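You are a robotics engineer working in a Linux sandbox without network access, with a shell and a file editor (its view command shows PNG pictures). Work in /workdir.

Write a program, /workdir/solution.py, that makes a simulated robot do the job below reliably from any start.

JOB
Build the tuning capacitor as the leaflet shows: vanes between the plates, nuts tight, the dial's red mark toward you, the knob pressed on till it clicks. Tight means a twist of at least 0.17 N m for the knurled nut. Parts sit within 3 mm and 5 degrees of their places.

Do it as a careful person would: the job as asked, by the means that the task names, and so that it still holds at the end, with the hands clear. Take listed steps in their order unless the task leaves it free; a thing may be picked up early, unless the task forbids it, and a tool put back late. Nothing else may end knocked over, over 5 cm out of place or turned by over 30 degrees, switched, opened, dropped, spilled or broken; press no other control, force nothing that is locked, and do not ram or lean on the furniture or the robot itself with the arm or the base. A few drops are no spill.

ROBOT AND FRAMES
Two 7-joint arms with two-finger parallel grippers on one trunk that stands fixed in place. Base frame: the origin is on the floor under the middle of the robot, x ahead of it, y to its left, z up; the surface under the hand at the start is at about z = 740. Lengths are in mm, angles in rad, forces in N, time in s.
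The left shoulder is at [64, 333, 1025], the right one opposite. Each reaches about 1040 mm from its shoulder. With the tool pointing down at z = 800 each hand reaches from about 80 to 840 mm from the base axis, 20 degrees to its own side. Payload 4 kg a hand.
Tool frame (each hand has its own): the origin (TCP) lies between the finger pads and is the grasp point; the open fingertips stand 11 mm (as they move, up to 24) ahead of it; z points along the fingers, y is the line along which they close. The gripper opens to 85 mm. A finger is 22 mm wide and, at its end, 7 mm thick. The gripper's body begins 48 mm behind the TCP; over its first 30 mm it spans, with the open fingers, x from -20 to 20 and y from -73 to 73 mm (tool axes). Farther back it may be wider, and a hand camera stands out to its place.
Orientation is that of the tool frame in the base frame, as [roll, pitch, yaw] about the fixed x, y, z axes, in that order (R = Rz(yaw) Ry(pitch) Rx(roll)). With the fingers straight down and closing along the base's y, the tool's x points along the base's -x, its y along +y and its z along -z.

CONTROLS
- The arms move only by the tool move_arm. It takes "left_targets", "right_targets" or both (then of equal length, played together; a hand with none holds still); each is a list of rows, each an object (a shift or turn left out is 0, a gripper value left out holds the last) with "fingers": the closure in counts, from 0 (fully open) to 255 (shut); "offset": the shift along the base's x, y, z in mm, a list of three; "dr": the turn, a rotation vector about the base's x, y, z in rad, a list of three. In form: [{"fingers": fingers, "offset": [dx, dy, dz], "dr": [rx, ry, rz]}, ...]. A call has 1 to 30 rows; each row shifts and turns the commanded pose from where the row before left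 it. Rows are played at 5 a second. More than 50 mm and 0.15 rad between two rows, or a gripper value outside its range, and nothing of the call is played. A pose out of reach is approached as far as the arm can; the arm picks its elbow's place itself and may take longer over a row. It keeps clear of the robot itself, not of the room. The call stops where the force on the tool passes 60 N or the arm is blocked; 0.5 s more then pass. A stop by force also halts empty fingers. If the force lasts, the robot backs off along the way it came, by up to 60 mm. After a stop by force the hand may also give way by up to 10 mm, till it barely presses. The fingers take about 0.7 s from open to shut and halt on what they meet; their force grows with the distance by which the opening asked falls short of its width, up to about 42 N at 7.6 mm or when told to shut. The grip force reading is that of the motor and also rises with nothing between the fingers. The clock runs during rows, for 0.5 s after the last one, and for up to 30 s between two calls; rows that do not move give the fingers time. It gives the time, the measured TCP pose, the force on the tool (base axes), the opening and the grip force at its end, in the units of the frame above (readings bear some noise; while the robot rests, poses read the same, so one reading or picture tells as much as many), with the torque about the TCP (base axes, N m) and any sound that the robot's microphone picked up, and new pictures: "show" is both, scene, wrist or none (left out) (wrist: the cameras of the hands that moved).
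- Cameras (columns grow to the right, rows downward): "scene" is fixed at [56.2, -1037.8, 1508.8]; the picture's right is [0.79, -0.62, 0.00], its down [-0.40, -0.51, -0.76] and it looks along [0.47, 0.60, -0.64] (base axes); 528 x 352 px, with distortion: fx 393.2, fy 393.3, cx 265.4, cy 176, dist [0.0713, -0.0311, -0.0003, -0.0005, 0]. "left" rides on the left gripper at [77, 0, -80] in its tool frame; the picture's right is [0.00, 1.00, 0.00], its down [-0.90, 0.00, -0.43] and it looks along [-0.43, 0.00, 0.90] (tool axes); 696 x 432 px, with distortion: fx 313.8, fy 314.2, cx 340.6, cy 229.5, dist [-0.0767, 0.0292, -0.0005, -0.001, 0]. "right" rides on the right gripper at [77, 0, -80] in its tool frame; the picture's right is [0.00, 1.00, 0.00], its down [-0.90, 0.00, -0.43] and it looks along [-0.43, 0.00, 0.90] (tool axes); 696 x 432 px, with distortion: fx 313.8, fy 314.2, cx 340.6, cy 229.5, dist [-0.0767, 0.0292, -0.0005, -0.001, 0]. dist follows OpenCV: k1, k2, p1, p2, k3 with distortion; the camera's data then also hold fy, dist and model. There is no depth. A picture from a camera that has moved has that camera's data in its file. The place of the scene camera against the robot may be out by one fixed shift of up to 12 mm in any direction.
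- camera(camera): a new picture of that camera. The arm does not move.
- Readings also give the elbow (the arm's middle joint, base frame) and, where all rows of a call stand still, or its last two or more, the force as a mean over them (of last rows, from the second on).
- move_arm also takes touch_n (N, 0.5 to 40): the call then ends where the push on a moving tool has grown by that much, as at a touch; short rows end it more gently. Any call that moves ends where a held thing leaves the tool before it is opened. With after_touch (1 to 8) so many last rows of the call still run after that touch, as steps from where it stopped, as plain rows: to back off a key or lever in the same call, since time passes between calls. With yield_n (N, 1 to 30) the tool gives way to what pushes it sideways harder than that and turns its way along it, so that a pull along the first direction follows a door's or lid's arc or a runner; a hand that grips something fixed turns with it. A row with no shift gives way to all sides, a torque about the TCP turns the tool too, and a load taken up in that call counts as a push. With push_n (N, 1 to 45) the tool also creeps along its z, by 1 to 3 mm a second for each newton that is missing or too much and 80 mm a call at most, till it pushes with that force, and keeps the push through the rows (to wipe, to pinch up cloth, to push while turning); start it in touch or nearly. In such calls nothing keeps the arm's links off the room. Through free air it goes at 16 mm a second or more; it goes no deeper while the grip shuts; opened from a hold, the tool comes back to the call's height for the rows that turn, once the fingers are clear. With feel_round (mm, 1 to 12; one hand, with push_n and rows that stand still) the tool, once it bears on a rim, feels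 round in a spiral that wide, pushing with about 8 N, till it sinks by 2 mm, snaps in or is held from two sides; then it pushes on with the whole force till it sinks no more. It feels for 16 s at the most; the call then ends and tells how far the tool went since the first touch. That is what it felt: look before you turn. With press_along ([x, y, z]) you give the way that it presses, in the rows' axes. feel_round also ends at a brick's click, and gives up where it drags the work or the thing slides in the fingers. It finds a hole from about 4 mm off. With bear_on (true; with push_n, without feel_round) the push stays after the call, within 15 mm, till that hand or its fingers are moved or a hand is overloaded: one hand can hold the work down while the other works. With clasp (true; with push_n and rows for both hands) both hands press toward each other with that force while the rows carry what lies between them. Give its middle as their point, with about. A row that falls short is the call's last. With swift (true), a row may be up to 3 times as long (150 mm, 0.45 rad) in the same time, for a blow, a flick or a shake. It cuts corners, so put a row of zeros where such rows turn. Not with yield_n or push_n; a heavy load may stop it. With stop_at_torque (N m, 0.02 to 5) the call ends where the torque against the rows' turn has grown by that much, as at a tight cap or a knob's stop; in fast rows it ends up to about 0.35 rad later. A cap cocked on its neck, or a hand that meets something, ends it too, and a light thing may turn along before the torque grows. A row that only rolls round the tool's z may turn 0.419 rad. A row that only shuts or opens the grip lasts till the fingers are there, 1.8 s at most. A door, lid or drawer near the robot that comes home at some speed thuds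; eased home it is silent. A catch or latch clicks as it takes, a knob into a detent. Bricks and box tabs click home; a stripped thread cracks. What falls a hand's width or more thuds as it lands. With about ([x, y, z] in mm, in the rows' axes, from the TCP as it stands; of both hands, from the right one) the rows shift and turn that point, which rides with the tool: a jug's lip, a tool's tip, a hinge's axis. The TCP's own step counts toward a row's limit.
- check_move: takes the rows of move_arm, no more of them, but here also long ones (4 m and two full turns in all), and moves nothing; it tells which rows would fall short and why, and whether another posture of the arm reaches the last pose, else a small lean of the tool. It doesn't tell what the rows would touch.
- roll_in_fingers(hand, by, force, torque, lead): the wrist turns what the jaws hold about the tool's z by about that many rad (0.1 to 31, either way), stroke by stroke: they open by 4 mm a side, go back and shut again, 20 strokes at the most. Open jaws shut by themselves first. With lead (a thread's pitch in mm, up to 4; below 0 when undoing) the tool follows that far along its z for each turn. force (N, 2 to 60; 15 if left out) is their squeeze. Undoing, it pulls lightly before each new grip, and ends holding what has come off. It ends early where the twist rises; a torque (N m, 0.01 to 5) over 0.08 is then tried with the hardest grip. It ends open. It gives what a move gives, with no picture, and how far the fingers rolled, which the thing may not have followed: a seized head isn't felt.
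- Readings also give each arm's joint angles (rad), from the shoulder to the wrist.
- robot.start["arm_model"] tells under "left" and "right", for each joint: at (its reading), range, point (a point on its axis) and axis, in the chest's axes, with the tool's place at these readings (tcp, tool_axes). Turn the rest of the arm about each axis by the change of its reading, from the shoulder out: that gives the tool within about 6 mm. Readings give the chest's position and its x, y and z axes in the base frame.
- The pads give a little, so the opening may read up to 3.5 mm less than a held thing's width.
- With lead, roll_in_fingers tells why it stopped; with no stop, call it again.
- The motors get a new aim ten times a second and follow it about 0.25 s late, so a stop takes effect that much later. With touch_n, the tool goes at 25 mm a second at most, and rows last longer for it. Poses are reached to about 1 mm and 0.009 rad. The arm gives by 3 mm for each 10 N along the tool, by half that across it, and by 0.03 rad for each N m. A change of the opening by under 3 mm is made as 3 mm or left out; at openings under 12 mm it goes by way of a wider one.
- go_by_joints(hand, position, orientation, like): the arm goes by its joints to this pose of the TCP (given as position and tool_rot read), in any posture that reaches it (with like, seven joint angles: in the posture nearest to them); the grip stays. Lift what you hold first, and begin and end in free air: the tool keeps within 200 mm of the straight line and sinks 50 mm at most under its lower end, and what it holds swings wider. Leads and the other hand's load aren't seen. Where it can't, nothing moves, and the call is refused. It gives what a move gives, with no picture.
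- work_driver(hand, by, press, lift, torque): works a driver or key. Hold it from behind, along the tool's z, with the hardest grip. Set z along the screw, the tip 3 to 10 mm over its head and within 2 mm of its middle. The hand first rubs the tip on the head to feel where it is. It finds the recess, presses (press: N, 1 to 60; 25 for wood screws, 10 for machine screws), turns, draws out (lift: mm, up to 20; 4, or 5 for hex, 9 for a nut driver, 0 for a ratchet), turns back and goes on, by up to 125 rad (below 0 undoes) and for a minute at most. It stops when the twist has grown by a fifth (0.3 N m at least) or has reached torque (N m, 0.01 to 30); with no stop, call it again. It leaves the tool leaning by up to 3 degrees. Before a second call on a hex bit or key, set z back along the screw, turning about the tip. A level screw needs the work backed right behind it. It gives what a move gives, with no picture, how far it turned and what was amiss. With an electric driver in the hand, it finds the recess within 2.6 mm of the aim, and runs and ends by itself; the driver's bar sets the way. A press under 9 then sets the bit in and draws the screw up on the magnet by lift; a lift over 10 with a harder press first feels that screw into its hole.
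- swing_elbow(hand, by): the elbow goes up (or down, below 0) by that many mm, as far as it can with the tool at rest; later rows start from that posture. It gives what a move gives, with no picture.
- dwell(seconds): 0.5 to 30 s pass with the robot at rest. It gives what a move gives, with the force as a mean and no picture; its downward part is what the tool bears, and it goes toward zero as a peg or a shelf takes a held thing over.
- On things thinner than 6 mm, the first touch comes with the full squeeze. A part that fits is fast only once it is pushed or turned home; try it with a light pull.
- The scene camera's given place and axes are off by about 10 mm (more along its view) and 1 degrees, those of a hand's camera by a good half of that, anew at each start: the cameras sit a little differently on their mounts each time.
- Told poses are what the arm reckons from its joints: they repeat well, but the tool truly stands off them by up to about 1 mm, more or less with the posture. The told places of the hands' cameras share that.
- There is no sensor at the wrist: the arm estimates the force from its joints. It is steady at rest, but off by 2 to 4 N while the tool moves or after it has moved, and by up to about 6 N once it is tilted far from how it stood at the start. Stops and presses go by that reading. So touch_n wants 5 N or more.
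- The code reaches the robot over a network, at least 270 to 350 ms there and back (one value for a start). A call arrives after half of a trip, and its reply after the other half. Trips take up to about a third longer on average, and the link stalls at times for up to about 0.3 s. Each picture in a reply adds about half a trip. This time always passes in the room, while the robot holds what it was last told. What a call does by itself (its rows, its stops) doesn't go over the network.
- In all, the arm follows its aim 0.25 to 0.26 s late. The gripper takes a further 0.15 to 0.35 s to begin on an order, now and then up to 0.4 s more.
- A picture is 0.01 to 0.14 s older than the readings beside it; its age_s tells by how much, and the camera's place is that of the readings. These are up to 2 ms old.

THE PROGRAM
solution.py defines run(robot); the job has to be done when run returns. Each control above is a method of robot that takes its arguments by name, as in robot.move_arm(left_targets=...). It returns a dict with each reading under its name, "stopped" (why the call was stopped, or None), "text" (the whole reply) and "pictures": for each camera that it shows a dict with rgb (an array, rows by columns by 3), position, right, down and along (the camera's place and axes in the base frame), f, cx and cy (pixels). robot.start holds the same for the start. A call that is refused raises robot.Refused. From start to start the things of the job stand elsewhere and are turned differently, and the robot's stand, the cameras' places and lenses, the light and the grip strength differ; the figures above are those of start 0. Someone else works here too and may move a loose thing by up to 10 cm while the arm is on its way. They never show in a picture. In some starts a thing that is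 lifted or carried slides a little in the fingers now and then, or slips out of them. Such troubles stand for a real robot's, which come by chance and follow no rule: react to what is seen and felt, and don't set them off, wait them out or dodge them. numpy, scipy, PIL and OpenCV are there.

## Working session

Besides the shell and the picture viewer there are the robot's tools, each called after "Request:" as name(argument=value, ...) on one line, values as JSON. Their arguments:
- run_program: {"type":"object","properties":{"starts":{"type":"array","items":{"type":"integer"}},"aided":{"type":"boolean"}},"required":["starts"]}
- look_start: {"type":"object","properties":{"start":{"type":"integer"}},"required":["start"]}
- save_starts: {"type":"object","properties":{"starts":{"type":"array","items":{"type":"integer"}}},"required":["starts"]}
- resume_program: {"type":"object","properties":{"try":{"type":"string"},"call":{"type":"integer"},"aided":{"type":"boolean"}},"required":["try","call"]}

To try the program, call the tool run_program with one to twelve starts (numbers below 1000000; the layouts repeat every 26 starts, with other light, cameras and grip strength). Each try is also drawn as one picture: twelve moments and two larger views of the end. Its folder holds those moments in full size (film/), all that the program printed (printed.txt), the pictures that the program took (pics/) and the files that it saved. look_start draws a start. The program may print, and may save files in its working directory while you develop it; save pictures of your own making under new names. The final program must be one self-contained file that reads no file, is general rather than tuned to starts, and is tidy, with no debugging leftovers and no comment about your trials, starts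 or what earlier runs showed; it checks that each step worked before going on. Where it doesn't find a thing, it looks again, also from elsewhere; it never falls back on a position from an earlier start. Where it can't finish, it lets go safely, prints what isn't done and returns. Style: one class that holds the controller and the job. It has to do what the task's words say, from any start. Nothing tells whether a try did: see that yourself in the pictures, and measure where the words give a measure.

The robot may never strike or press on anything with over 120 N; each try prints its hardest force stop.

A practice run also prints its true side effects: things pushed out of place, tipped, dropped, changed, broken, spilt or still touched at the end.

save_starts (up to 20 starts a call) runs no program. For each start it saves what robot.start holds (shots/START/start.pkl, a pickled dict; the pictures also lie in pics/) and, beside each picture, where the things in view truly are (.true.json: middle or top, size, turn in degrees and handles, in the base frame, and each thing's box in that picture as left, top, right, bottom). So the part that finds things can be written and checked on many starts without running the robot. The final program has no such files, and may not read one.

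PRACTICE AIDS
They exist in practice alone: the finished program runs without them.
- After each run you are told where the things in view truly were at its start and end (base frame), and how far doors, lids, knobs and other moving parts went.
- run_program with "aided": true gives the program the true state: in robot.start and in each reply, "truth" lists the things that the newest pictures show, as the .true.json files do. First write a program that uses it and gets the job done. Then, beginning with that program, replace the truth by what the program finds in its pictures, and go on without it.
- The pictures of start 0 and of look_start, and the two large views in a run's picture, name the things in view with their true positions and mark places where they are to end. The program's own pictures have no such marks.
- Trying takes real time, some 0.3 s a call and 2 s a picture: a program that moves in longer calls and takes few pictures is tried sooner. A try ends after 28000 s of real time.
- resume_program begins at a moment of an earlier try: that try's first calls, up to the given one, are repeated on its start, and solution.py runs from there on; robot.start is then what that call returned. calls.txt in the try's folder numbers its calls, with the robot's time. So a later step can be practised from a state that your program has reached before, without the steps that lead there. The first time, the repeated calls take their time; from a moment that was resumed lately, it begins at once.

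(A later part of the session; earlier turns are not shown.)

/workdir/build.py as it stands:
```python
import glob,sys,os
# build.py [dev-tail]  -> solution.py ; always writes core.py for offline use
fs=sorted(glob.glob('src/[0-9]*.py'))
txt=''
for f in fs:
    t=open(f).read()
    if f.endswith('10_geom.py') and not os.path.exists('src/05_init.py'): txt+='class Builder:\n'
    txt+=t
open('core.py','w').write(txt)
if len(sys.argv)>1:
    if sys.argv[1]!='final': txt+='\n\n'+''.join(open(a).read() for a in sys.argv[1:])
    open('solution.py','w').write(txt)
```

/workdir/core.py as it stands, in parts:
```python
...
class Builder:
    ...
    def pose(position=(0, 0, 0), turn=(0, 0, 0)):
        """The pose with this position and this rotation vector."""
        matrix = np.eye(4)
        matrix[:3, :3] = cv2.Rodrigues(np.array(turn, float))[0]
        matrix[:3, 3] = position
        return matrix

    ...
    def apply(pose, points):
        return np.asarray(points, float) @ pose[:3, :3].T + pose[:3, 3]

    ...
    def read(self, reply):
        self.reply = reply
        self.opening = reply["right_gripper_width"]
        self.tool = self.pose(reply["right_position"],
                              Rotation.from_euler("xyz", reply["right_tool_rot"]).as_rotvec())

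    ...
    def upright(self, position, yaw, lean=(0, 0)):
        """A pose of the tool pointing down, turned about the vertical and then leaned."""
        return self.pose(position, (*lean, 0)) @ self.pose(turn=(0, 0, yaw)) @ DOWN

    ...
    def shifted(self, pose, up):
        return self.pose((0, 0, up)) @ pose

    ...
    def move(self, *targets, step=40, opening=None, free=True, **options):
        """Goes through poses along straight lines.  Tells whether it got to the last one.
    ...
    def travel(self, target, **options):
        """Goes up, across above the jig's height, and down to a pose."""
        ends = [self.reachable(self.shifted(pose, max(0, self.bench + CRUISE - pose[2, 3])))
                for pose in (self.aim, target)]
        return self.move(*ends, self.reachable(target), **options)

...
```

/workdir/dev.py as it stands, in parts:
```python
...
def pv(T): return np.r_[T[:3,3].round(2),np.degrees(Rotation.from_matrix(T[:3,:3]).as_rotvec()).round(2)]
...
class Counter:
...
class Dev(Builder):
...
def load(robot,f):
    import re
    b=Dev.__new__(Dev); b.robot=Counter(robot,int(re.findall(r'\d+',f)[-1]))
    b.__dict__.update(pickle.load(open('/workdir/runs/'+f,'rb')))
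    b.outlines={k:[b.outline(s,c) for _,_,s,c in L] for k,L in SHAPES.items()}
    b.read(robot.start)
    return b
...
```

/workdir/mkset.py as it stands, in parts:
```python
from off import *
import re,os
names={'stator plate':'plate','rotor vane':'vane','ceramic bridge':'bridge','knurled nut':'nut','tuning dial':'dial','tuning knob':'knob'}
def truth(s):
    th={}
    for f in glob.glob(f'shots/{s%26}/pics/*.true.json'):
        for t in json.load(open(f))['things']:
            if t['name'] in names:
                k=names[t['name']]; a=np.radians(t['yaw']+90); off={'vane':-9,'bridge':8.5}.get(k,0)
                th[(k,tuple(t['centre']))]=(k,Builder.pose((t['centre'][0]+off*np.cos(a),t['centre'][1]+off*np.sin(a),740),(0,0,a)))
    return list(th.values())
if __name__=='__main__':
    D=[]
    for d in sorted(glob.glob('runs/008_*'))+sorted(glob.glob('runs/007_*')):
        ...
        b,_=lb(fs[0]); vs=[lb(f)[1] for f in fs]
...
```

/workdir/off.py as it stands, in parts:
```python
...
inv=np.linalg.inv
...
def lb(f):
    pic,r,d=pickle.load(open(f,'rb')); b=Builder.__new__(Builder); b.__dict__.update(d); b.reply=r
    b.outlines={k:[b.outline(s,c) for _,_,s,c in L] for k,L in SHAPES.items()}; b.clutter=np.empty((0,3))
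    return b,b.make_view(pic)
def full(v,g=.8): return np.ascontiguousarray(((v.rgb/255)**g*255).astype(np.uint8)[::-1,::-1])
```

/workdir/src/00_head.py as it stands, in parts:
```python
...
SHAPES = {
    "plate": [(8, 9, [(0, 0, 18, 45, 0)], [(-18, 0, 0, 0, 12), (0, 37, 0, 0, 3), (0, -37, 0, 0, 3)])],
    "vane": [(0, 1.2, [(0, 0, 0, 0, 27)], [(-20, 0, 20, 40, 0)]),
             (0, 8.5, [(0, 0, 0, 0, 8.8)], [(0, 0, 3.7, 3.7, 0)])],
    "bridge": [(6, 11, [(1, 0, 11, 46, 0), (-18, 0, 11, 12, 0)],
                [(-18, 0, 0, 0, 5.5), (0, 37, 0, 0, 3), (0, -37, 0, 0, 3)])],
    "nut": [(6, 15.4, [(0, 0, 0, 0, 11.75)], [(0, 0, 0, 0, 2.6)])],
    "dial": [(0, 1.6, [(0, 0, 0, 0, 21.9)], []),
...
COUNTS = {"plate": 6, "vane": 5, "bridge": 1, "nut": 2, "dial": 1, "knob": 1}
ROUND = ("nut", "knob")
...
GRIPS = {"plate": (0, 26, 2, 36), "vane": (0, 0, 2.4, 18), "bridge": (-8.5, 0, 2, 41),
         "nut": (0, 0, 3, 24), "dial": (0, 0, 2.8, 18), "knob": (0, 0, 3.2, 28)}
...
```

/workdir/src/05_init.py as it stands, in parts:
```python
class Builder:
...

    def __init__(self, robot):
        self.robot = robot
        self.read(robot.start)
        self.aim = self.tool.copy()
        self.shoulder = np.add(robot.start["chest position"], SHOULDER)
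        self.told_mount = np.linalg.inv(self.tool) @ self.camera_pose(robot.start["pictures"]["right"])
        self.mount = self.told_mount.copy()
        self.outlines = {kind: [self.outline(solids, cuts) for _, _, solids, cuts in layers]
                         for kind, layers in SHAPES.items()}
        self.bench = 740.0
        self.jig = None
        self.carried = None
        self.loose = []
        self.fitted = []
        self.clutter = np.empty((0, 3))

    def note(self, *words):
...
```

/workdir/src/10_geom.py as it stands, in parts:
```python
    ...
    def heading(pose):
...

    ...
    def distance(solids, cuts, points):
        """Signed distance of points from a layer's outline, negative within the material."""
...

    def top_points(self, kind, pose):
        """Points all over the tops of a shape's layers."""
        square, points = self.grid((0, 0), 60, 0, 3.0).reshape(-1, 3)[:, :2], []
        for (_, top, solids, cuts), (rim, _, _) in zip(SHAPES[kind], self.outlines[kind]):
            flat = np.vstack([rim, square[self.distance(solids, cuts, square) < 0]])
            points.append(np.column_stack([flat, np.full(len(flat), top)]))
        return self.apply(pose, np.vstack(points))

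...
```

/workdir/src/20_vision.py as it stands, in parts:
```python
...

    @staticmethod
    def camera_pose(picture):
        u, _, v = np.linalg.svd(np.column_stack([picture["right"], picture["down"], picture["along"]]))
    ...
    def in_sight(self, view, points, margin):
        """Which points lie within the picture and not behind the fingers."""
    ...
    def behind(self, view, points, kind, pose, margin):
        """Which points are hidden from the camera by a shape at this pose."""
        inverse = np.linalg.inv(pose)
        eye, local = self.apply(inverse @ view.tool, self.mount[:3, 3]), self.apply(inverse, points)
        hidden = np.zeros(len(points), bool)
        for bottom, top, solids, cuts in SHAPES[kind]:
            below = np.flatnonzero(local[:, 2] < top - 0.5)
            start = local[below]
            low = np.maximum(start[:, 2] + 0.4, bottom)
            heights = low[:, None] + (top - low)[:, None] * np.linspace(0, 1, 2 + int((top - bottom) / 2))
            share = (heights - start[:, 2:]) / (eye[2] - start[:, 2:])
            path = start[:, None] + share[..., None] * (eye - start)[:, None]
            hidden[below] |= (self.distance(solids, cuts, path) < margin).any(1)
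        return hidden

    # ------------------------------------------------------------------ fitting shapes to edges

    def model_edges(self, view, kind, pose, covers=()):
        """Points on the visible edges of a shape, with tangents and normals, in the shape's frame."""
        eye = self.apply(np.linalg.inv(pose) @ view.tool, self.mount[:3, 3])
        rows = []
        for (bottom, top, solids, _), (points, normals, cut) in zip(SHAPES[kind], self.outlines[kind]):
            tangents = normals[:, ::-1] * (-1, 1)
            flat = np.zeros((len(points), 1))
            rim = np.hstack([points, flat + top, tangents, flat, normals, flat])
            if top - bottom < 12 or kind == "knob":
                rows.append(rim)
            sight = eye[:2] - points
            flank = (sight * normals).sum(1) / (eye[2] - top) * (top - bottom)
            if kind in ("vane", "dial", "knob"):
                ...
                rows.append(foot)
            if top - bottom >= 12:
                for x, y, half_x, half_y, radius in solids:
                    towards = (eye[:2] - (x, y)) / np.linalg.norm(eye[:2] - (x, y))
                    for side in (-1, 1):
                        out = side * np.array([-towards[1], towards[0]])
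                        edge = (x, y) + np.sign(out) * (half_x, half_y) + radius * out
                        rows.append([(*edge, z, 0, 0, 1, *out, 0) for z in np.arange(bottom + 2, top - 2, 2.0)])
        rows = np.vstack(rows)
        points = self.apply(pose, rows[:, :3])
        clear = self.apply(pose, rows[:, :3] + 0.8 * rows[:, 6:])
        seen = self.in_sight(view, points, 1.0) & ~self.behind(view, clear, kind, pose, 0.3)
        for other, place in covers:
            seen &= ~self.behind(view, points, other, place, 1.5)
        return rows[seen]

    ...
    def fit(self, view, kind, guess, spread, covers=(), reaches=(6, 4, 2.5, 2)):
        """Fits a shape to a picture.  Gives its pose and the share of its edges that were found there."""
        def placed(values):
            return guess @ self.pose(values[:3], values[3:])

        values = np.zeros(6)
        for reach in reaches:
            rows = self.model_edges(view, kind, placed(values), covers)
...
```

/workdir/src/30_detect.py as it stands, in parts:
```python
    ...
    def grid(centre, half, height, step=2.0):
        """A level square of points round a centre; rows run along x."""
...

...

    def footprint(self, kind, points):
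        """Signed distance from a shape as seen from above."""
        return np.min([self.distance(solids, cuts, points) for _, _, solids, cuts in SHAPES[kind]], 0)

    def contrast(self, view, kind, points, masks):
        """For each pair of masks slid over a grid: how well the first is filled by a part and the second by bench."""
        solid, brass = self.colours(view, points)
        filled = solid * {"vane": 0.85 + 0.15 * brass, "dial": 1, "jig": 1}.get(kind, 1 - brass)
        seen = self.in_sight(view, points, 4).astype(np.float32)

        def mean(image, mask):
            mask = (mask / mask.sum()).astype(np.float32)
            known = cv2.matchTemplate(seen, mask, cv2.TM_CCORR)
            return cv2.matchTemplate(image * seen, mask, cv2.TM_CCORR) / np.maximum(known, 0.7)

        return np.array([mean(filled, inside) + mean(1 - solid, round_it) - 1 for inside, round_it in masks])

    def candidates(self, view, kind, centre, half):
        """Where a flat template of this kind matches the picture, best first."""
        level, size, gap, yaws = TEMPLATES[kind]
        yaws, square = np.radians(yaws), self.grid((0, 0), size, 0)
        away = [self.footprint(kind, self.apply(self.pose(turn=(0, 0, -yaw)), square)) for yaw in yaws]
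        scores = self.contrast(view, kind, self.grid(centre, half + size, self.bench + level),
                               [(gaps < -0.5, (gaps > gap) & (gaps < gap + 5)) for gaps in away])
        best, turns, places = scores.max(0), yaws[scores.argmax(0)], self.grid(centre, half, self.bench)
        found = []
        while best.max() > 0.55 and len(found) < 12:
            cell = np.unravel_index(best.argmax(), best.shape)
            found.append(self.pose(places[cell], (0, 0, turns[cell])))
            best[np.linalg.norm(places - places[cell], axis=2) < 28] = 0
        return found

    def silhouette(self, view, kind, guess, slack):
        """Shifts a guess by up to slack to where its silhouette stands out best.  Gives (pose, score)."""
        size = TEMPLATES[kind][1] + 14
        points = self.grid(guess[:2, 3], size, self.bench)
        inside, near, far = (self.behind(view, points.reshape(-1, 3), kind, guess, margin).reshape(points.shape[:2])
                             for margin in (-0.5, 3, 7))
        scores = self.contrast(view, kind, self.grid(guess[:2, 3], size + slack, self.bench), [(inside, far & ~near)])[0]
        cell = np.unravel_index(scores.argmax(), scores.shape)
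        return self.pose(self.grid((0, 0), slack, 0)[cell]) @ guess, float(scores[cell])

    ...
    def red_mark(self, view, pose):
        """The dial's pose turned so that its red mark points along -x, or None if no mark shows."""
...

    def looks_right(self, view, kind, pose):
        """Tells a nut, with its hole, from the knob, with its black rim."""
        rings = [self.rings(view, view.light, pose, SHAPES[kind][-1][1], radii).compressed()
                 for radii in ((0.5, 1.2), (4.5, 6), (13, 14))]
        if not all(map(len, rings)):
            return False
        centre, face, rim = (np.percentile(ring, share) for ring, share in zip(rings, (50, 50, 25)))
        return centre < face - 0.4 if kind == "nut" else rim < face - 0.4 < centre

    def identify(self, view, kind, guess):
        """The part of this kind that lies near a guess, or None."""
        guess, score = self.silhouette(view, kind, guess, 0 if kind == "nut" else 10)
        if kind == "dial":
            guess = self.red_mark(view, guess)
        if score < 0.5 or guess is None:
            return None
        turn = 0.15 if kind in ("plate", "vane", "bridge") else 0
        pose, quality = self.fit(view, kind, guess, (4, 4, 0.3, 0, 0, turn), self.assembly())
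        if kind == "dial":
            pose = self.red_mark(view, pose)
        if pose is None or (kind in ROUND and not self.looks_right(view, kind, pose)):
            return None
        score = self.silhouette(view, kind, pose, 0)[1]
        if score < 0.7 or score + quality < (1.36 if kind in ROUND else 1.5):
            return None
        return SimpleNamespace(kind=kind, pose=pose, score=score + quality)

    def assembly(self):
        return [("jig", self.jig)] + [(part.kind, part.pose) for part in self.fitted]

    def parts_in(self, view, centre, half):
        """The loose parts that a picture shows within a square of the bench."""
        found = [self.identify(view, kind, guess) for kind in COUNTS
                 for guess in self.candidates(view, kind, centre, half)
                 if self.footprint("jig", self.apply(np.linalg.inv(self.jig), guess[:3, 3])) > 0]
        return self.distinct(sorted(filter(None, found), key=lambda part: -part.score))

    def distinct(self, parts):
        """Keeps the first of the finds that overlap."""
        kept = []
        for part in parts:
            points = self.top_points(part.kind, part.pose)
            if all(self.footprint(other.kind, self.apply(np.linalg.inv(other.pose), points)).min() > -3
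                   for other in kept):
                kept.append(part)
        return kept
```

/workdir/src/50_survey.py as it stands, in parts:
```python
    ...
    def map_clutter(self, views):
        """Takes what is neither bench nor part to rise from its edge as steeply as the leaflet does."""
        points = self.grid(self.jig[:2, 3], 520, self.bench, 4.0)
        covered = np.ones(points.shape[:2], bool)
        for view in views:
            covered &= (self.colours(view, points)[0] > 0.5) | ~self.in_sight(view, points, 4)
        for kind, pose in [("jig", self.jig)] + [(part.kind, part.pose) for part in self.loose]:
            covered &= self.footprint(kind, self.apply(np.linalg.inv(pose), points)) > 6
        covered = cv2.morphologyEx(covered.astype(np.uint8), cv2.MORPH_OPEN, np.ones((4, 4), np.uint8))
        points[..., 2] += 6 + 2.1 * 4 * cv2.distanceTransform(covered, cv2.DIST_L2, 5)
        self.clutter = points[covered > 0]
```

View /workdir/tmp/a.png

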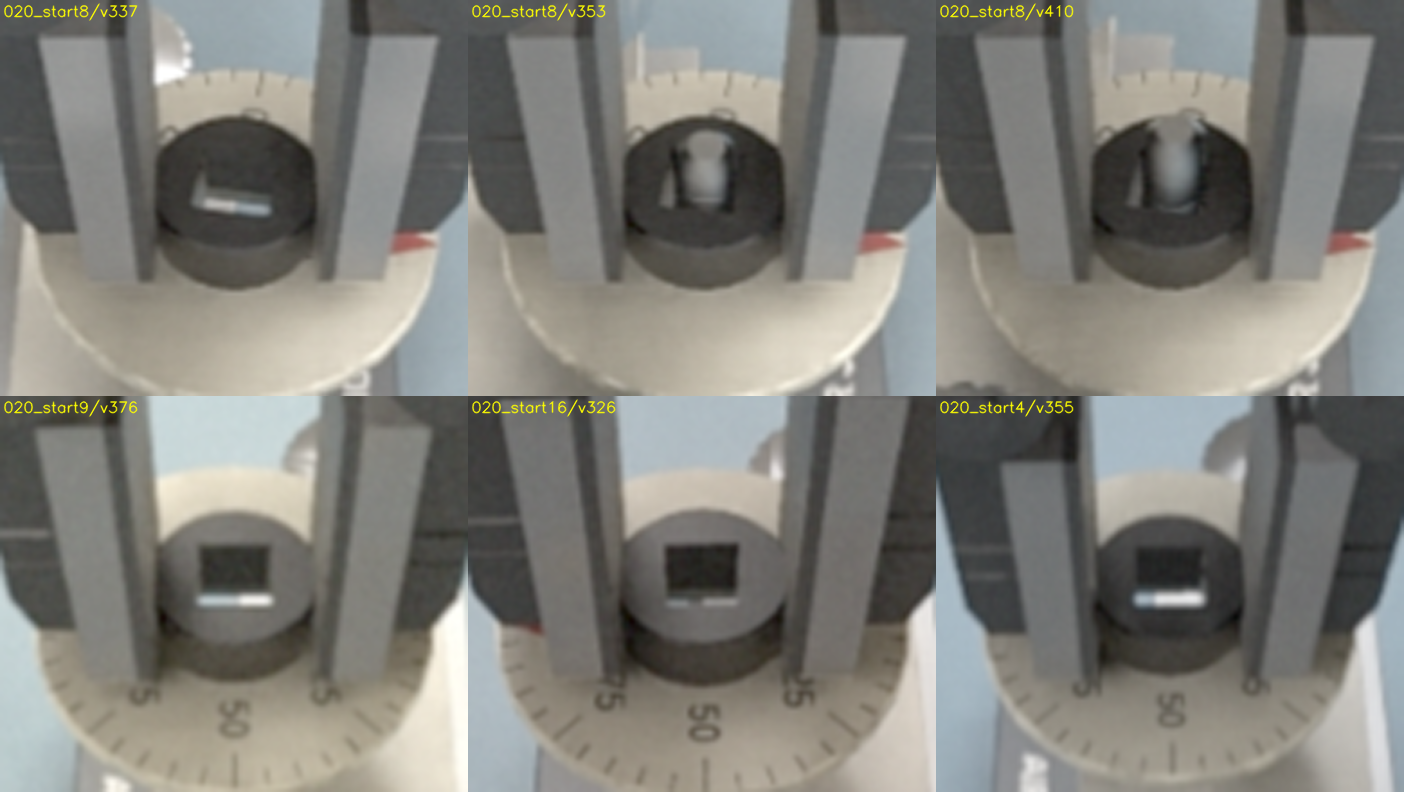

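```bash
cd /workdir && cat > tail_x.py <<'E'
def run(robot):
    b=Dev(Counter(robot))
    b.robot.move_arm(left_targets=[{"offset": [0, 36, 0]}] * 5)
    def rows(ts):
        last=b.aim; R=[]
        for t in ts:
            R.append({"offset":(t-last)[:3,3].tolist(),"dr":Rotation.from_matrix(t[:3,:3]@last[:3,:3].T).as_rotvec().tolist()}); last=t
        return R
    def T(p,yaw,th): # camera-down positive
        U=b.upright(p,yaw); return U@b.pose(turn=(0,-th,0))
    for yaw0 in (90,270):
        b.travel(b.upright((400,-400,950),np.radians(yaw0)),opening=10)
        for x,y in ((300,-330),(400,-330),(500,-330),(600,-330),(680,-330),(300,-600),(400,-600),(520,-600),(620,-600),(400,-780),(520,-780),(400,-130),(550,-130)):
            out=[]
            for d in (-40,-20,0,20,40):
                az=np.arctan2(y+333,x-60); yaw=az+np.radians(yaw0+d)
                ts=[T((x,y,860),yaw,0)]+[T((x,y,775),yaw,np.radians(a)) for a in (0,20,42)]+[T((x,y,790),yaw,np.radians(a)) for a in (20,0,-20,-40,-55)]+[T((x,y,765),yaw,np.radians(a)) for a in (-65,-78)]
                r=robot.check_move(right_targets=rows(ts))
                import re
                if x==300 and y==-330 and d in(0,40): print(r['text'][:400])
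                m=re.findall(r'row[s]? ([\d, ]+)',r['text']); out.append(m[0].strip()[:12] if m else 'ok')
            print(yaw0,x,y,out)
    b.travel(b.upright((270,-480,950),np.radians(90)),opening=18)
    for a in (-60,-68,-76,0,40,46,52):
        t=T((0,0,0),np.radians(90),np.radians(a)); t[:3,3]=(270,-480,740)-b.apply(t,(0,0,24.2))
        ok=b.move(b.shifted(t,70)); ok2=b.move(b.shifted(t,3),step=2.5,touch_n=6,free=False)
        print(a,ok,ok2,'tip centre',b.apply(b.tool,(0,0,24.2))-(0,0,740),pv(np.linalg.inv(t)@b.tool)[3:],b.reply['right_contact_force'],b.reply['right_moment'],np.round(b.reply['right_joint angles'],2),b.reply['right_elbow'])
        if a in(-76,52): robot.camera(camera='scene')
        b.move(b.shifted(t,70))
E
python3 build.py dev.py tail_x.py
```

```text
(no output)
```

Request:
run_program(starts=[0])

```text
start 0: the program ran to its end; ended at 131 s after 160 calls; force stops 0; side effects: none; picture: runs/021_start0/film.png
truly, at the start (base frame, mm): stator plate middle [449.0, -380.0, 745.0], turned -79.0 degrees; rotor vane middle [428.0, -633.0, 745.0], turned -116.0 degrees; stator plate middle [352.0, -306.0, 745.0], turned -72.0 degrees; rotor vane middle [354.0, -602.0, 745.0], turned -122.0 degrees; stator plate middle [517.0, -376.0, 745.0], turned -92.0 degrees; rotor vane middle [542.0, -636.0, 745.0], turned -112.0 degrees; stator plate middle [494.0, -242.0, 745.0], turned -67.0 degrees; rotor vane middle [473.0, -718.0, 745.0], turned -86.0 degrees; stator plate middle [618.0, -406.0, 745.0], turned -80.0 degrees; rotor vane middle [620.0, -646.0, 745.0], turned -57.0 degrees; stator plate middle [614.0, -252.0, 745.0], turned -74.0 degrees; ceramic bridge middle [419.0, -497.0, 746.0], turned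 80.0 degrees; tuning dial middle [606.0, -722.0, 745.0], turned 2.0 degrees; knurled nut middle [400.0, -718.0, 748.0], turned 102.0 degrees; knurled nut middle [533.0, -778.0, 748.0], turned 104.0 degrees; tuning knob middle [665.0, -781.0, 749.0], turned 20.0 degrees
truly, at the end (base frame, mm): stator plate middle [449.0, -380.0, 745.0], turned -79.0 degrees; rotor vane middle [428.0, -633.0, 745.0], turned -116.0 degrees; stator plate middle [352.0, -306.0, 745.0], turned -72.0 degrees; rotor vane middle [354.0, -602.0, 745.0], turned -122.0 degrees; stator plate middle [517.0, -376.0, 745.0], turned -92.0 degrees; rotor vane middle [542.0, -636.0, 745.0], turned -112.0 degrees; stator plate middle [494.0, -242.0, 745.0], turned -67.0 degrees; rotor vane middle [473.0, -718.0, 745.0], turned -86.0 degrees; stator plate middle [618.0, -406.0, 745.0], turned -80.0 degrees; rotor vane middle [620.0, -646.0, 745.0], turned -57.0 degrees; stator plate middle [614.0, -252.0, 745.0], turned -74.0 degrees; ceramic bridge middle [419.0, -497.0, 746.0], turned 80.0 degrees; tuning dial middle [606.0, -722.0, 745.0], turned 2.0 degrees; knurled nut middle [400.0, -718.0, 748.0], turned 102.0 degrees; knurled nut middle [533.0, -778.0, 748.0], turned 104.0 degrees; tuning knob middle [665.0, -781.0, 749.0], turned 20.0 degrees
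'ok', '4, 5']
90 300 -600 ['ok', 'ok', 'ok', 'ok', 'ok']
90 400 -600 ['ok', 'ok', 'ok', 'ok', 'ok']
90 520 -600 ['10, 11', 'ok', 'ok', 'ok', 'ok']
90 620 -600 ['8, 9, 10, 11', '9, 10, 11', 'ok', 'ok', '4, 5']
90 400 -780 ['9, 10, 11', '11', 'ok', 'ok', 'ok']
90 520 -780 ['8, 9, 10, 11', '9, 10, 11', 'ok', 'ok', '4, 5']
90 400 -130 ['ok', 'ok', 'ok', 'ok', 'ok']
90 550 -130 ['10, 11', 'ok', 'ok', 'ok', 'ok']
every row is in reach
right hand would fall short: row 3, 4, 5, 6 (row 3: joint 4 at its end (1 is at the shoulder); short by 0.0 mm and 0.314 rad; another posture of the arm reaches the last pose)
270 300 -330 ['7, 8, 9, 10,', 'ok', 'ok', '3', '3, 4, 5, 6']
270 400 -330 ['ok', 'ok', 'ok', 'ok', 'ok']
270 500 -330 ['ok', 'ok', 'ok', 'ok', 'ok']
270 600 -330 ['ok', 'ok', 'ok', 'ok', '10, 11']
270 680 -330 ['4, 5', 'ok', 'ok', '9, 10, 11', '8, 9, 10, 11']
270 300 -600 ['ok', 'ok', 'ok', 'ok', 'ok']
270 400 -600 ['ok', 'ok', 'ok', 'ok', 'ok']
270 520 -600 ['ok', 'ok', 'ok', 'ok', '10, 11']
270 620 -600 ['4, 5', 'ok', 'ok', '9, 10, 11', '8, 9, 10, 11']
270 400 -780 ['ok', 'ok', 'ok', '11', '9, 10, 11']
270 520 -780 ['4, 5', 'ok', 'ok', '9, 10, 11', '8, 9, 10, 11']
270 400 -130 ['ok', 'ok', 'ok', 'ok', 'ok']
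270 550 -130 ['ok', 'ok', 'ok', 'ok', '10, 11']
-60 True True tip centre [ 273.32 -480.84   99.78] [ -0.66 -22.18  -0.12] [0.0, 2.6, 1.0] [-0.21, 0.07, -0.13] [-0.35  0.54 -0.78  2.53  1.19  1.08 -3.06] [258.0, -409.1, 1388.0]
-68 True True tip centre [ 271.27 -483.99   37.88] [-0.32 -3.77  0.04] [-1.6, 3.3, -0.1] [-0.14, 0.04, 0.2] [ 1.16  1.28  0.72  2.44  0.45  0.35 -2.66] [229.1, 37.1, 1143.0]
-76 True False tip centre [ 270.88 -482.21   23.95] [-0.05 -0.71 -0.01] [-1.4, 4.7, 1.5] [0.13, 0.15, 0.2] [ 1.24  1.48  0.65  2.29  0.29  0.53 -2.66] [202.9, 64.0, 1059.0]
0 True True tip centre [ 275.15 -479.86   54.25] [-0.84 51.22  0.25] [-0.1, 2.9, -0.3] [-0.31, 0.09, -0.15] [ 0.86  0.89  0.55  2.53  1.07  0.44 -3.08] [280.1, -84.9, 1288.2]
40 True True tip centre [ 270.49 -473.85   15.7 ] [-0.27  7.91 -0.07] [-0.1, -0.3, 1.3] [-0.17, -0.02, 0.04] [-1.25  0.78 -0.36  2.06 -0.1   0.79 -0.56] [148.0, -612.1, 1324.9]
46 True True tip centre [ 270.29 -478.07    8.61] [-0.02  1.6  -0.11] [0.6, 0.1, 1.1] [-0.22, 0.27, 0.11] [-1.32  0.96 -0.37  1.89 -0.11  1.01 -0.49] [140.0, -663.1, 1269.2]
52 True True tip centre [ 270.16 -479.14    8.69] [ 0.15  0.03 -0.13] [0.1, -0.5, 2.7] [0.16, 0.3, -0.03] [-1.34  1.05 -0.36  1.78 -0.13  1.15 -0.45] [138.0, -685.9, 1233.9]
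```

```bash
cd /workdir && head -c 1500 runs/021_start0/printed.txt; cat runs/021_start0/log.txt | cut -c1-250 | tail; ls runs/021_start0/pics; python3 -c "
import cv2,glob,numpy as np
fs=sorted(glob.glob('runs/021_start0/pics/*scene.png'))[-2:]
cv2.imwrite('tmp/a.png',np.hstack([cv2.resize(cv2.imread(f)[40:352,60:420],None,fx=2,fy=2,interpolation=cv2.INTER_CUBIC) for f in fs]))"
```

```text
every row is in reach
right hand would fall short: row 7, 8, 9, 10, 11 (row 7: joint 4 at its end (1 is at the shoulder); short by 0.0 mm and 0.297 rad; another posture of the arm reaches the last pose)
90 300 -330 ['3, 4, 5, 6', 'ok', 'ok', '7, 8', '7, 8, 9, 10,']
90 400 -330 ['ok', 'ok', 'ok', 'ok', 'ok']
90 500 -330 ['ok', 'ok', 'ok', 'ok', 'ok']
90 600 -330 ['10, 11', 'ok', 'ok', 'ok', 'ok']
90 680 -330 ['8, 9, 10, 11', '9, 10, 11', 'ok', 'ok', '4, 5']
90 300 -600 ['ok', 'ok', 'ok', 'ok', 'ok']
90 400 -600 ['ok', 'ok', 'ok', 'ok', 'ok']
90 520 -600 ['10, 11', 'ok', 'ok', 'ok', 'ok']
90 620 -600 ['8, 9, 10, 11', '9, 10, 11', 'ok', 'ok', '4, 5']
90 400 -780 ['9, 10, 11', '11', 'ok', 'ok', 'ok']
90 520 -780 ['8, 9, 10, 11', '9, 10, 11', 'ok', 'ok', '4, 5']
90 400 -130 ['ok', 'ok', 'ok', 'ok', 'ok']
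90 550 -130 ['10, 11', 'ok', 'ok', 'ok', 'ok']
every row is in reach
right hand would fall short: row 3, 4, 5, 6 (row 3: joint 4 at its end (1 is at the shoulder); short by 0.0 mm and 0.314 rad; another posture of the arm reaches the last pose)
270 300 -330 ['7, 8, 9, 10,', 'ok', 'ok', '3', '3, 4, 5, 6']
270 400 -330 ['ok', 'ok', 'ok', 'ok', 'ok']
270 500 -330 ['ok', 'ok', 'ok', 'ok', 'ok']
270 600 -330 ['ok', 'ok', 'ok', 'ok', '10, 11']
270 680 -330 ['4, 5', 'ok', 'ok', '9, 10, 11', '8, 9, 10, 11']
270 300 -600 ['ok', 'ok', 'ok', 'ok', 'ok']
270 400 -600 ['ok', 'ok', 'ok', 'ok', 'ok']
270 520 -600 ['ok', 'ok', 'ok', 'ok', '10, 11']
270 620 -600 ['4, 5', 'ok', 'ok', '9, 10, 11', '[5 t66]    >  (right hand out of reach, approached as far as the arm can: row 5 (row 5: joint 4 at its end (1 is at the shoulder); short by 6.0 mm and 0.052 rad)) F (-0.60 3.10 0.50) w 17.70 at [269.50 -467.80 136.80]
[6 t68]    >  (right hand out of reach, approached as far as the arm can: row 6 (row 6: joint 4, 7 at its end (1 is at the shoulder); short by 4.0 mm and 0.017 rad)) F (-0.40 3.20 1.50) w 17.70 at [271.70 -467.30 125.10]
[7 t70]    >  (right hand out of reach, approached as far as the arm can: row 4 (row 4: joint 4, 7 at its end (1 is at the shoulder); short by 4.0 mm and 0.017 rad)) F (0.00 2.60 1.00) w 17.70 at [273.60 -466.00 118.90]
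[14 t92]    > stopped in row 30: TOUCH () F (-1.40 4.70 1.50) w 17.70 at [270.90 -458.80 30.10]
[16 t96]    >  (right hand out of reach, approached as far as the arm can: row 3 (row 3: joint 4, 7 at its end (1 is at the shoulder); short by 2.0 mm and 0.052 rad)) F (-1.20 3.20 1.00) w 17.70 at [271.30 -462.10 80.00]
[17 t98]    >  (right hand out of reach, approached as far as the arm can: row 7 (row 7: joint 4, 7 at its end (1 is at the shoulder); short by 4.0 mm and 0.035 rad)) F (-0.10 2.90 -0.30) w 17.70 at [275.50 -461.00 69.40]
000_left.json
000_left.png
000_right.json
000_right.png
000_scene.json
000_scene.png
160_scene.json
160_scene.png
178_scene.json
178_scene.png
```

View /workdir/tmp/a.png

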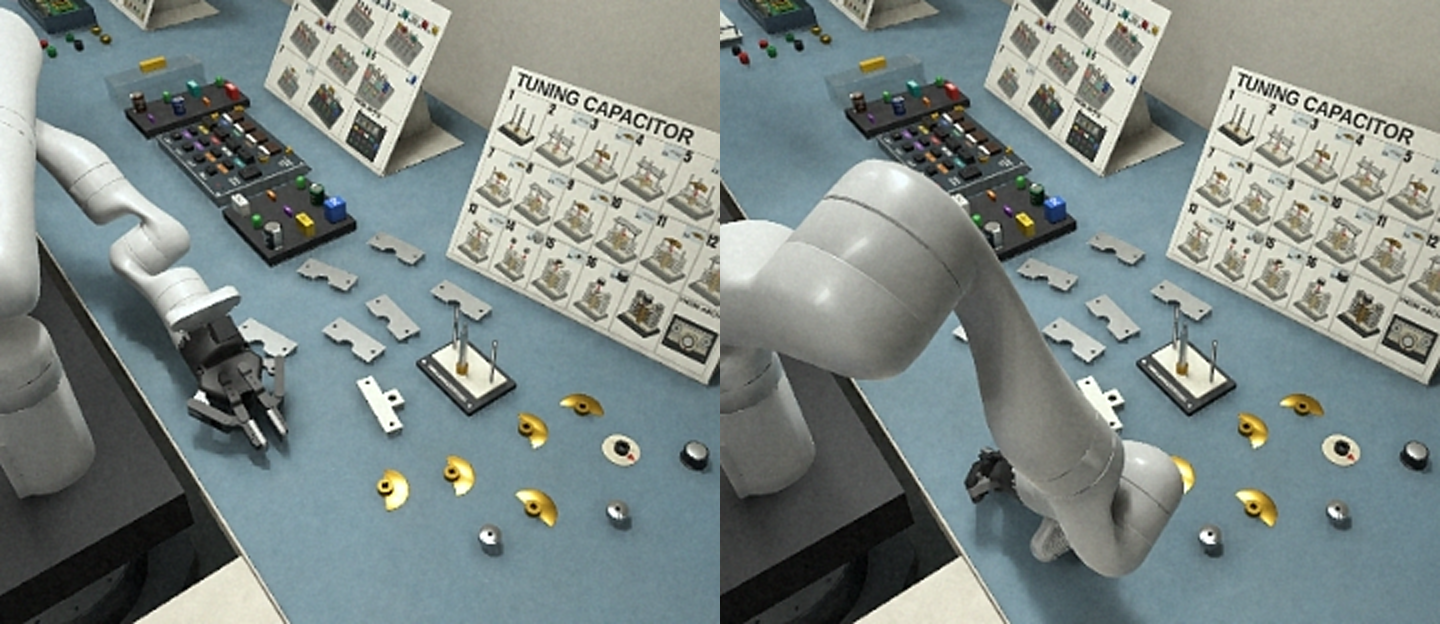

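```bash
cd /workdir && cp -r src src_v1 && python3 - <<'E'
import re
def sub(f,a,b,n=1):
    t=open(f).read(); assert a in t,(f,a); open(f,'w').write(t.replace(a,b,n))
def between(f,a,b,new):
    t=open(f).read(); i=t.index(a); j=t.index(b,i) if b else len(t); open(f,'w').write(t[:i]+new+t[j:])
H='src/00_head.py'
sub(H,'''"plate": [(8, 9,''','''"plate": [(0, 8, [(0, 37, 0, 0, 5.5), (0, -37, 0, 0, 5.5)], [(0, 37, 0, 0, 3), (0, -37, 0, 0, 3)]),
              (8, 9,''')
sub(H,'''"bridge": [(6, 11,''','''"bridge": [(0, 6, [(0, 37, 0, 0, 6), (0, -37, 0, 0, 6)], [(0, 37, 0, 0, 3), (0, -37, 0, 0, 3)]),
               (6, 11,''')
sub(H,'''"nut": [(6, 15.4,''','''"nut": [(0, 6, [(0, 0, 0, 0, 7)], [(0, 0, 0, 0, 2.6)]), (6, 15.4,''')
G='src/10_geom.py'
between(G,'    def top_points','    @staticmethod\n    def tip_length','''    def surface(self, kind, pose):
        """Points all over the tops and undersides of a shape's layers."""
        square, points = self.grid((0, 0), 60, 0, 3.0).reshape(-1, 3)[:, :2], []
        for (bottom, top, solids, cuts), (rim, _, _) in zip(SHAPES[kind], self.outlines[kind]):
            flat = np.vstack([rim, square[self.distance(solids, cuts, square) < 0]])
            points += [np.column_stack([flat, np.full(len(flat), level)]) for level in (bottom, top)]
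        return self.apply(pose, np.vstack(points))

    @staticmethod
    def quarters(pose):
        """0 for a part that is upright, 1 for one on its side, 2 for one upside down."""
        return int(pose[2, 2] < 0.5) + int(pose[2, 2] < -0.5)

    def rest(self, kind, quarters):
        """The pose of a part, overturned by so many quarter turns, against the place on which it lies."""
        height, radius = SHAPES[kind][-1][1], GRIPS.get(kind, (0,))[-1] / 2
        return (np.eye(4), self.pose((-height / 2, 0, radius), (0, np.pi / 2, 0)),
                self.pose((0, 0, height), (np.pi, 0, 0)))[quarters]

    def place(self, kind, pose):
        """The place on which a part lies.  It slopes if the part leans on something."""
        return pose @ np.linalg.inv(self.rest(kind, self.quarters(pose)))

    def level(self, pose):
        """The level place on the bench under a pose."""
        return self.pose((*pose[:2, 3], self.bench), (0, 0, self.heading(pose)))

''')
V='src/20_vision.py'
between(V,'        hidden = np.zeros(len(points), bool)','    # ------------------------------------------------------------------ fitting','''        rays = (eye - local + 1e-9) / np.linalg.norm(eye - local, axis=1)[:, None]
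        nearest, hidden = -(local * rays).sum(1), np.zeros(len(points), bool)
        for (bottom, top, solids, cuts), (rim, _, _) in zip(SHAPES[kind], self.outlines[kind]):
            size = np.hypot(np.linalg.norm(rim, axis=1).max() + margin, top) + 1
            a, b = (bottom - local[:, 2]) / rays[:, 2], (top - local[:, 2]) / rays[:, 2]
            enter = np.maximum(np.minimum(a, b), np.maximum(nearest - size, 0.5))
            leave = np.minimum(np.maximum(a, b), nearest + size)
            through = np.flatnonzero(leave > enter + 0.1)
            if len(through):
                steps = np.linspace(enter[through], leave[through], 2 + int((leave - enter)[through].max() / 2.5), axis=1)
                path = local[through, None] + steps[..., None] * rays[through, None]
                hidden[through] |= (self.distance(solids, cuts, path) < margin).any(1)
        return hidden

''')
between(V,'        rows = []\n        for (bottom, top, solids, _)','        rows = np.vstack(rows)\n        points = self.apply(pose, rows[:, :3])','''        rows, on_side = [], self.quarters(pose) == 1
        for (bottom, top, solids, _), (points, normals, cut) in zip(SHAPES[kind], self.outlines[kind]):
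            near, far = (top, bottom) if 2 * eye[2] > top + bottom else (bottom, top)
            flat = np.zeros((len(points), 1))
            rim = np.hstack([points, flat + near, normals[:, ::-1] * (-1, 1), flat, normals, flat])
            if top - bottom < 12 or kind == "knob":
                rows.append(rim)
            flank = ((eye[:2] - points) * normals).sum(1) / (abs(eye[2] - near) + 1e-9) * (top - bottom)
            if kind in ("vane", "dial", "knob") or on_side:
                foot = rim[(flank > 1.5) & ~cut]
                foot[:, 2] = far
                rows.append(foot)
            if top - bottom >= (5 if on_side else 12):
                for x, y, half_x, half_y, radius in solids:
                    towards = (eye[:2] - (x, y)) / np.linalg.norm(eye[:2] - (x, y))
                    for side in (-1, 1):
                        out = side * np.array([-towards[1], towards[0]])
                        edge = (x, y) + np.sign(out) * (half_x, half_y) + radius * out
                        rows.append([(*edge, z, 0, 0, 1, *out, 0) for z in np.arange(bottom + 1.5, top - 1, 1.5)])
''')
sub(V,'''        def placed(values):
            return guess @ self.pose(values[:3], values[3:])

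        values = np.zeros(6)
''','''        rest = self.rest(kind, self.quarters(guess))
        place, values = guess @ np.linalg.inv(rest), np.zeros(6)

        def placed(values):
            return place @ self.pose(values[:3], values[3:]) @ rest

''')
D='src/30_detect.py'
between(D,'    def footprint','    def contrast','''    def footprint(self, kind, place, points):
        """Signed distance of points from a shape on a place, as seen from above."""
        local = self.apply(np.linalg.inv(place), points)
        return np.min([self.distance(solids, cuts, local) for _, _, solids, cuts in SHAPES[kind]], 0)

''')
sub(D,'''        seen = self.in_sight(view, points, 4).astype(np.float32)
''','''        seen = self.in_sight(view, points, 4).astype(np.float32)
        if kind != "jig":
            on_jig = self.distance(*SHAPES["jig"][0][2:], self.apply(np.linalg.inv(self.jig), points)) < 3
            filled[on_jig], solid[on_jig] = 0.6, 0.2
''')
sub(D,'self.footprint(kind, self.apply(self.pose(turn=(0, 0, -yaw)), square))','self.footprint(kind, self.pose(turn=(0, 0, yaw)), square)')
between(D,'        inside, near, far =','        cell = np.unravel_index(scores.argmax()','''        inside = self.behind(view, points.reshape(-1, 3), kind, guess, -0.5).reshape(points.shape[:2])
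        gaps = 2 * cv2.distanceTransform((~inside).astype(np.uint8), cv2.DIST_L2, 5)
        scores = self.contrast(view, kind, self.grid(guess[:2, 3], size + slack, self.bench),
                               [(inside, (gaps > 4.2) & (gaps < 8.2))])[0]
''')
between(D,'    def looks_right',None,'''    def looks_right(self, view, kind, pose):
        """Tells the round parts and their faces apart: a nut has a hole, the knob a bright cap, the dial a mark."""
        quarters = self.quarters(pose)
        if kind == "dial":
            return (self.red_mark(view, pose) is None) == bool(quarters)
        if kind not in ROUND or quarters == 1:
            return True
        rings = [self.rings(view, view.light, pose, 0 if quarters else SHAPES[kind][-1][1], radii).compressed()
                 for radii in ((0.5, 1.2), (4.5, 6), (13, 14))]
        if not all(map(len, rings)):
            return False
        centre, face, rim = (np.percentile(ring, share) for ring, share in zip(rings, (50, 50, 25)))
        if kind == "nut":
            return centre < face - 0.4
        return face < min(rim + 0.3, -0.3) if quarters else rim < face - 0.4 < centre

    def match(self, view, kind, guess, leaning=False):
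        """The part that lies about as a guess has it, or None."""
        quarters = self.quarters(guess)
        guess, score = self.silhouette(view, kind, guess, 10 if quarters or kind != "nut" else 0)
        marked = kind == "dial" and not quarters
        if marked:
            guess = self.red_mark(view, guess)
        if score < 0.5 or guess is None:
            return None
        turn = 0.25 if quarters == 1 else 0.15 * (kind in ("plate", "vane", "bridge"))
        spread = (4, 4, 4, 0.2, 0.2, turn) if leaning else (4, 4, 0.3, 0, 0, turn)
        pose, quality = self.fit(view, kind, guess, spread, self.assembly()[:1 if leaning else None],
                                 (8, 6, 4, 2.5, 2) if leaning else (6, 4, 2.5, 2))
        if not self.looks_right(view, kind, pose) or self.quarters(pose) != quarters:
            return None
        score = self.silhouette(view, kind, pose, 0)[1]
        if score < (0.55 if leaning else 0.7) or score + quality < (1.36 if kind in ROUND or leaning else 1.5):
            return None
        return SimpleNamespace(kind=kind, pose=self.red_mark(view, pose) if marked else pose,
                               score=score + quality - 0.25 * leaning)

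    def identify(self, view, kind, place):
        """The part of this kind that lies near a place, or None.  One that has fallen may lie any way up."""
        def best(*parts):
            return max(filter(None, parts), key=lambda part: part.score, default=None)

        if kind not in self.upset:
            return self.match(view, kind, place)
        part = best(*(self.match(view, kind, place @ self.rest(kind, quarters)) for quarters in (0, 2)))
        if part and part.score > 1.7:
            return part
        if kind in ROUND:
            return best(part, *(self.match(view, kind, place @ self.pose(turn=(0, 0, yaw)) @ self.rest(kind, 1))
                                for yaw in np.radians(range(0, 360, 24))))
        for lean in ((0, 0), (0.2, 0), (-0.2, 0), (0, 0.45), (0, -0.45)):
            for quarters in (0, 2):
                guess = place @ self.pose(turn=(*lean, 0)) @ self.rest(kind, quarters)
                guess = self.shifted(guess, self.bench + 2 - self.surface(kind, guess)[:, 2].min())
                part = best(part, self.match(view, kind, guess, leaning=True))
        return part

    def assembly(self):
        return [("jig", self.jig)] + [(part.kind, part.pose) for part in self.fitted]

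    def parts_in(self, view, centre, half):
        """The loose parts that a picture shows within a square of the bench."""
        found = [self.identify(view, kind, place) for kind in COUNTS
                 for place in self.candidates(view, kind, centre, half)]
        return self.distinct(sorted(filter(None, found), key=lambda part: -part.score))

    def distinct(self, parts):
        """Keeps the first of the finds that overlap."""
        kept = []
        for part in parts:
            points = self.surface(part.kind, part.pose)
            if all(self.footprint(other.kind, self.place(other.kind, other.pose), points).min() > -4
                   for other in kept):
                kept.append(part)
        return kept

''')
sub('src/05_init.py','        self.fitted = []\n','        self.fitted = []\n        self.upset = set()\n')
sub('src/50_survey.py','''            covered &= self.footprint(kind, self.apply(np.linalg.inv(pose), points)) > 6''','''            covered &= self.footprint(kind, self.place(kind, pose), points) > 6''')
sub('off.py',"b.clutter=np.empty((0,3))\n","b.clutter=np.empty((0,3)); b.__dict__.setdefault('upset',set())\n")
E
sed -i 's/top_points/surface/g' src/*.py t5.py && python3 build.py && time python3 t5.py set1.pkl | cut -c1-200 | tail -30
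```

```text
008_start1/v003.pkl ('miss', 'nut', 42, 0.78, 1.0, np.True_)
008_start10/v003.pkl ('miss', 'nut', 42, 0.81, 0.96, np.True_)
008_start3/v003.pkl ('miss', 'knob', 41, 0.96, 0.71, np.True_)
008_start4/v003.pkl ('miss', 'nut', 48, 0.8, 0.93, np.True_)
008_start5/v003.pkl ('miss', 'nut', 40, 0.83, 1.0, np.True_)
008_start6/v003.pkl ('miss', 'knob', 46, 0.96, 0.71, np.True_)
008_start8/v003.pkl ('miss', 'nut', 39, 0.81, 1.0, np.True_)
007_start21/v023.pkl ('miss', 'vane', 34, 0.87, 0.86, '')
2.38729232801518 {'vane': (276, array([1.57, 1.83, 1.92])), 'plate': (207, array([1.67, 1.85, 1.94])), 'dial': (35, array([1.79, 1.82, 1.91])), 'bridge': (59, array([1.84, 1.89, 1.93])), 'nut': (22, a
real	1m26.854s
user	2m46.106s
sys	0m1.901s
```

```bash
cd /workdir && cat > t13.py <<'E'
# overturned detection on the drop runs, all kinds upset
from mkset import *
import time,sys,collections
from multiprocessing import Pool
cv2.setNumThreads(1)
def one(f):
    b,v=lb(f); T=pickle.load(open(os.path.dirname(f)+'/truth.pkl','rb')); b.upset=set(COUNTS); t0=time.time()
    c=b.apply(v.tool@b.mount,(0,0,330)); F=b.parts_in(v,c,280); out=[]; ok=[]
    T=[t for t in T if t['name'] in names]; used=set()
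    for p in F:
        S=b.surface(p.kind,np.eye(4)); mid=b.apply(p.pose,(S.min(0)+S.max(0))/2)
        d,i=min([(np.linalg.norm(mid[:2]-t['centre'][:2]),i) for i,t in enumerate(T) if names[t['name']]==p.kind]+[(999,0)])
        q=b.quarters(p.pose); lean=np.degrees(np.arccos(min(1,b.place(p.kind,p.pose)[2,2])))
        if d>6: out.append(('FALSE',p.kind,q,mid[:2].round().tolist(),round(p.score,2),round(lean)))
        else:
            used.add(i)
            if q*90!=T[i]['tilt'] or lean>3: out.append(('WRONG',p.kind,q,T[i]['tilt'],round(p.score,2),round(lean)))
            elif q: out.append(('ok',p.kind,q,round(p.score,2),round(d,1)))
    cam=(v.tool@b.mount)[:3,3]
    for i,t in enumerate(T):
        cc=np.array(t['centre']); d=cc-cam; ang=np.degrees(np.arccos(-d[2]/np.linalg.norm(d)))
        if i not in used and t['tilt']>3 and ang<45 and b.in_sight(v,cc[None]+np.array([[0,0,0],[15,0,0],[-15,0,0],[0,15,0],[0,-15,0]]),3).all(): out.append(('MISS',names[t['name']],t['tilt'],round(ang)))
    return f,out,time.time()-t0
if __name__=='__main__':
    fs=[f for d in sorted(glob.glob('runs/019*')) for f in sorted(glob.glob(d+'/v*.pkl'))[-10:][:int(sys.argv[1])]]
    for f,out,t in Pool(2).imap(one,fs): print(f[9:-4],'%.0fs'%t,*[' '.join(map(str,o))+';' for o in out])
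E
time python3 t13.py 7 | cut -c1-330
```

```text
start0/v151 12s
start0/v153 14s ok vane 2 1.84 0.7;
start0/v155 10s ok vane 2 1.82 0.9; ok nut 2 1.7 0.4;
start0/v157 9s ok nut 2 1.71 0.7; ok vane 2 1.58 3.8;
start0/v159 6s ok nut 2 1.8 0.7;
start0/v161 13s ok vane 2 1.41 0.7;
start0/v163 16s
start2/v157 14s
start2/v159 13s
start2/v161 10s ok nut 2 1.73 2.4; FALSE nut 1 [404.0, -335.0] 1.37 0; MISS nut 90 18;
start2/v163 7s ok knob 2 1.82 1.6; ok nut 2 1.77 1.1; MISS nut 90 42;
start2/v165 3s ok nut 2 1.73 1.7;
start2/v167 12s MISS nut 90 30;
start2/v169 14s
start5/v160 15s
start5/v162 19s
start5/v164 15s
start5/v166 7s ok nut 2 1.9 0.3; ok nut 1 1.62 1.0;
start5/v168 7s ok nut 2 1.78 0.5; ok nut 1 1.4 0.9;
start5/v170 15s WRONG knob 1 0 1.57 0; WRONG nut 1 180 1.54 0; WRONG plate 0 0 1.33 6;
start5/v172 15s
start6/v157 17s ok plate 2 1.73 1.4;
start6/v159 18s ok plate 2 1.8 1.5;
start6/v161 11s ok plate 2 1.53 1.8; FALSE nut 0 [680.0, -427.0] 1.38 0;
start6/v163 10s ok knob 1 1.8 0.4; ok nut 2 1.65 0.6;
start6/v165 5s ok nut 2 1.84 0.3; ok knob 1 1.72 0.0;
start6/v167 11s FALSE nut 1 [666.0, -739.0] 1.45 0;
start6/v169 14s ok plate 2 1.78 0.7; FALSE vane 0 [619.0, -568.0] 1.34 1;
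real	2m49.022s
user	5m18.526s
sys	0m1.073s
```

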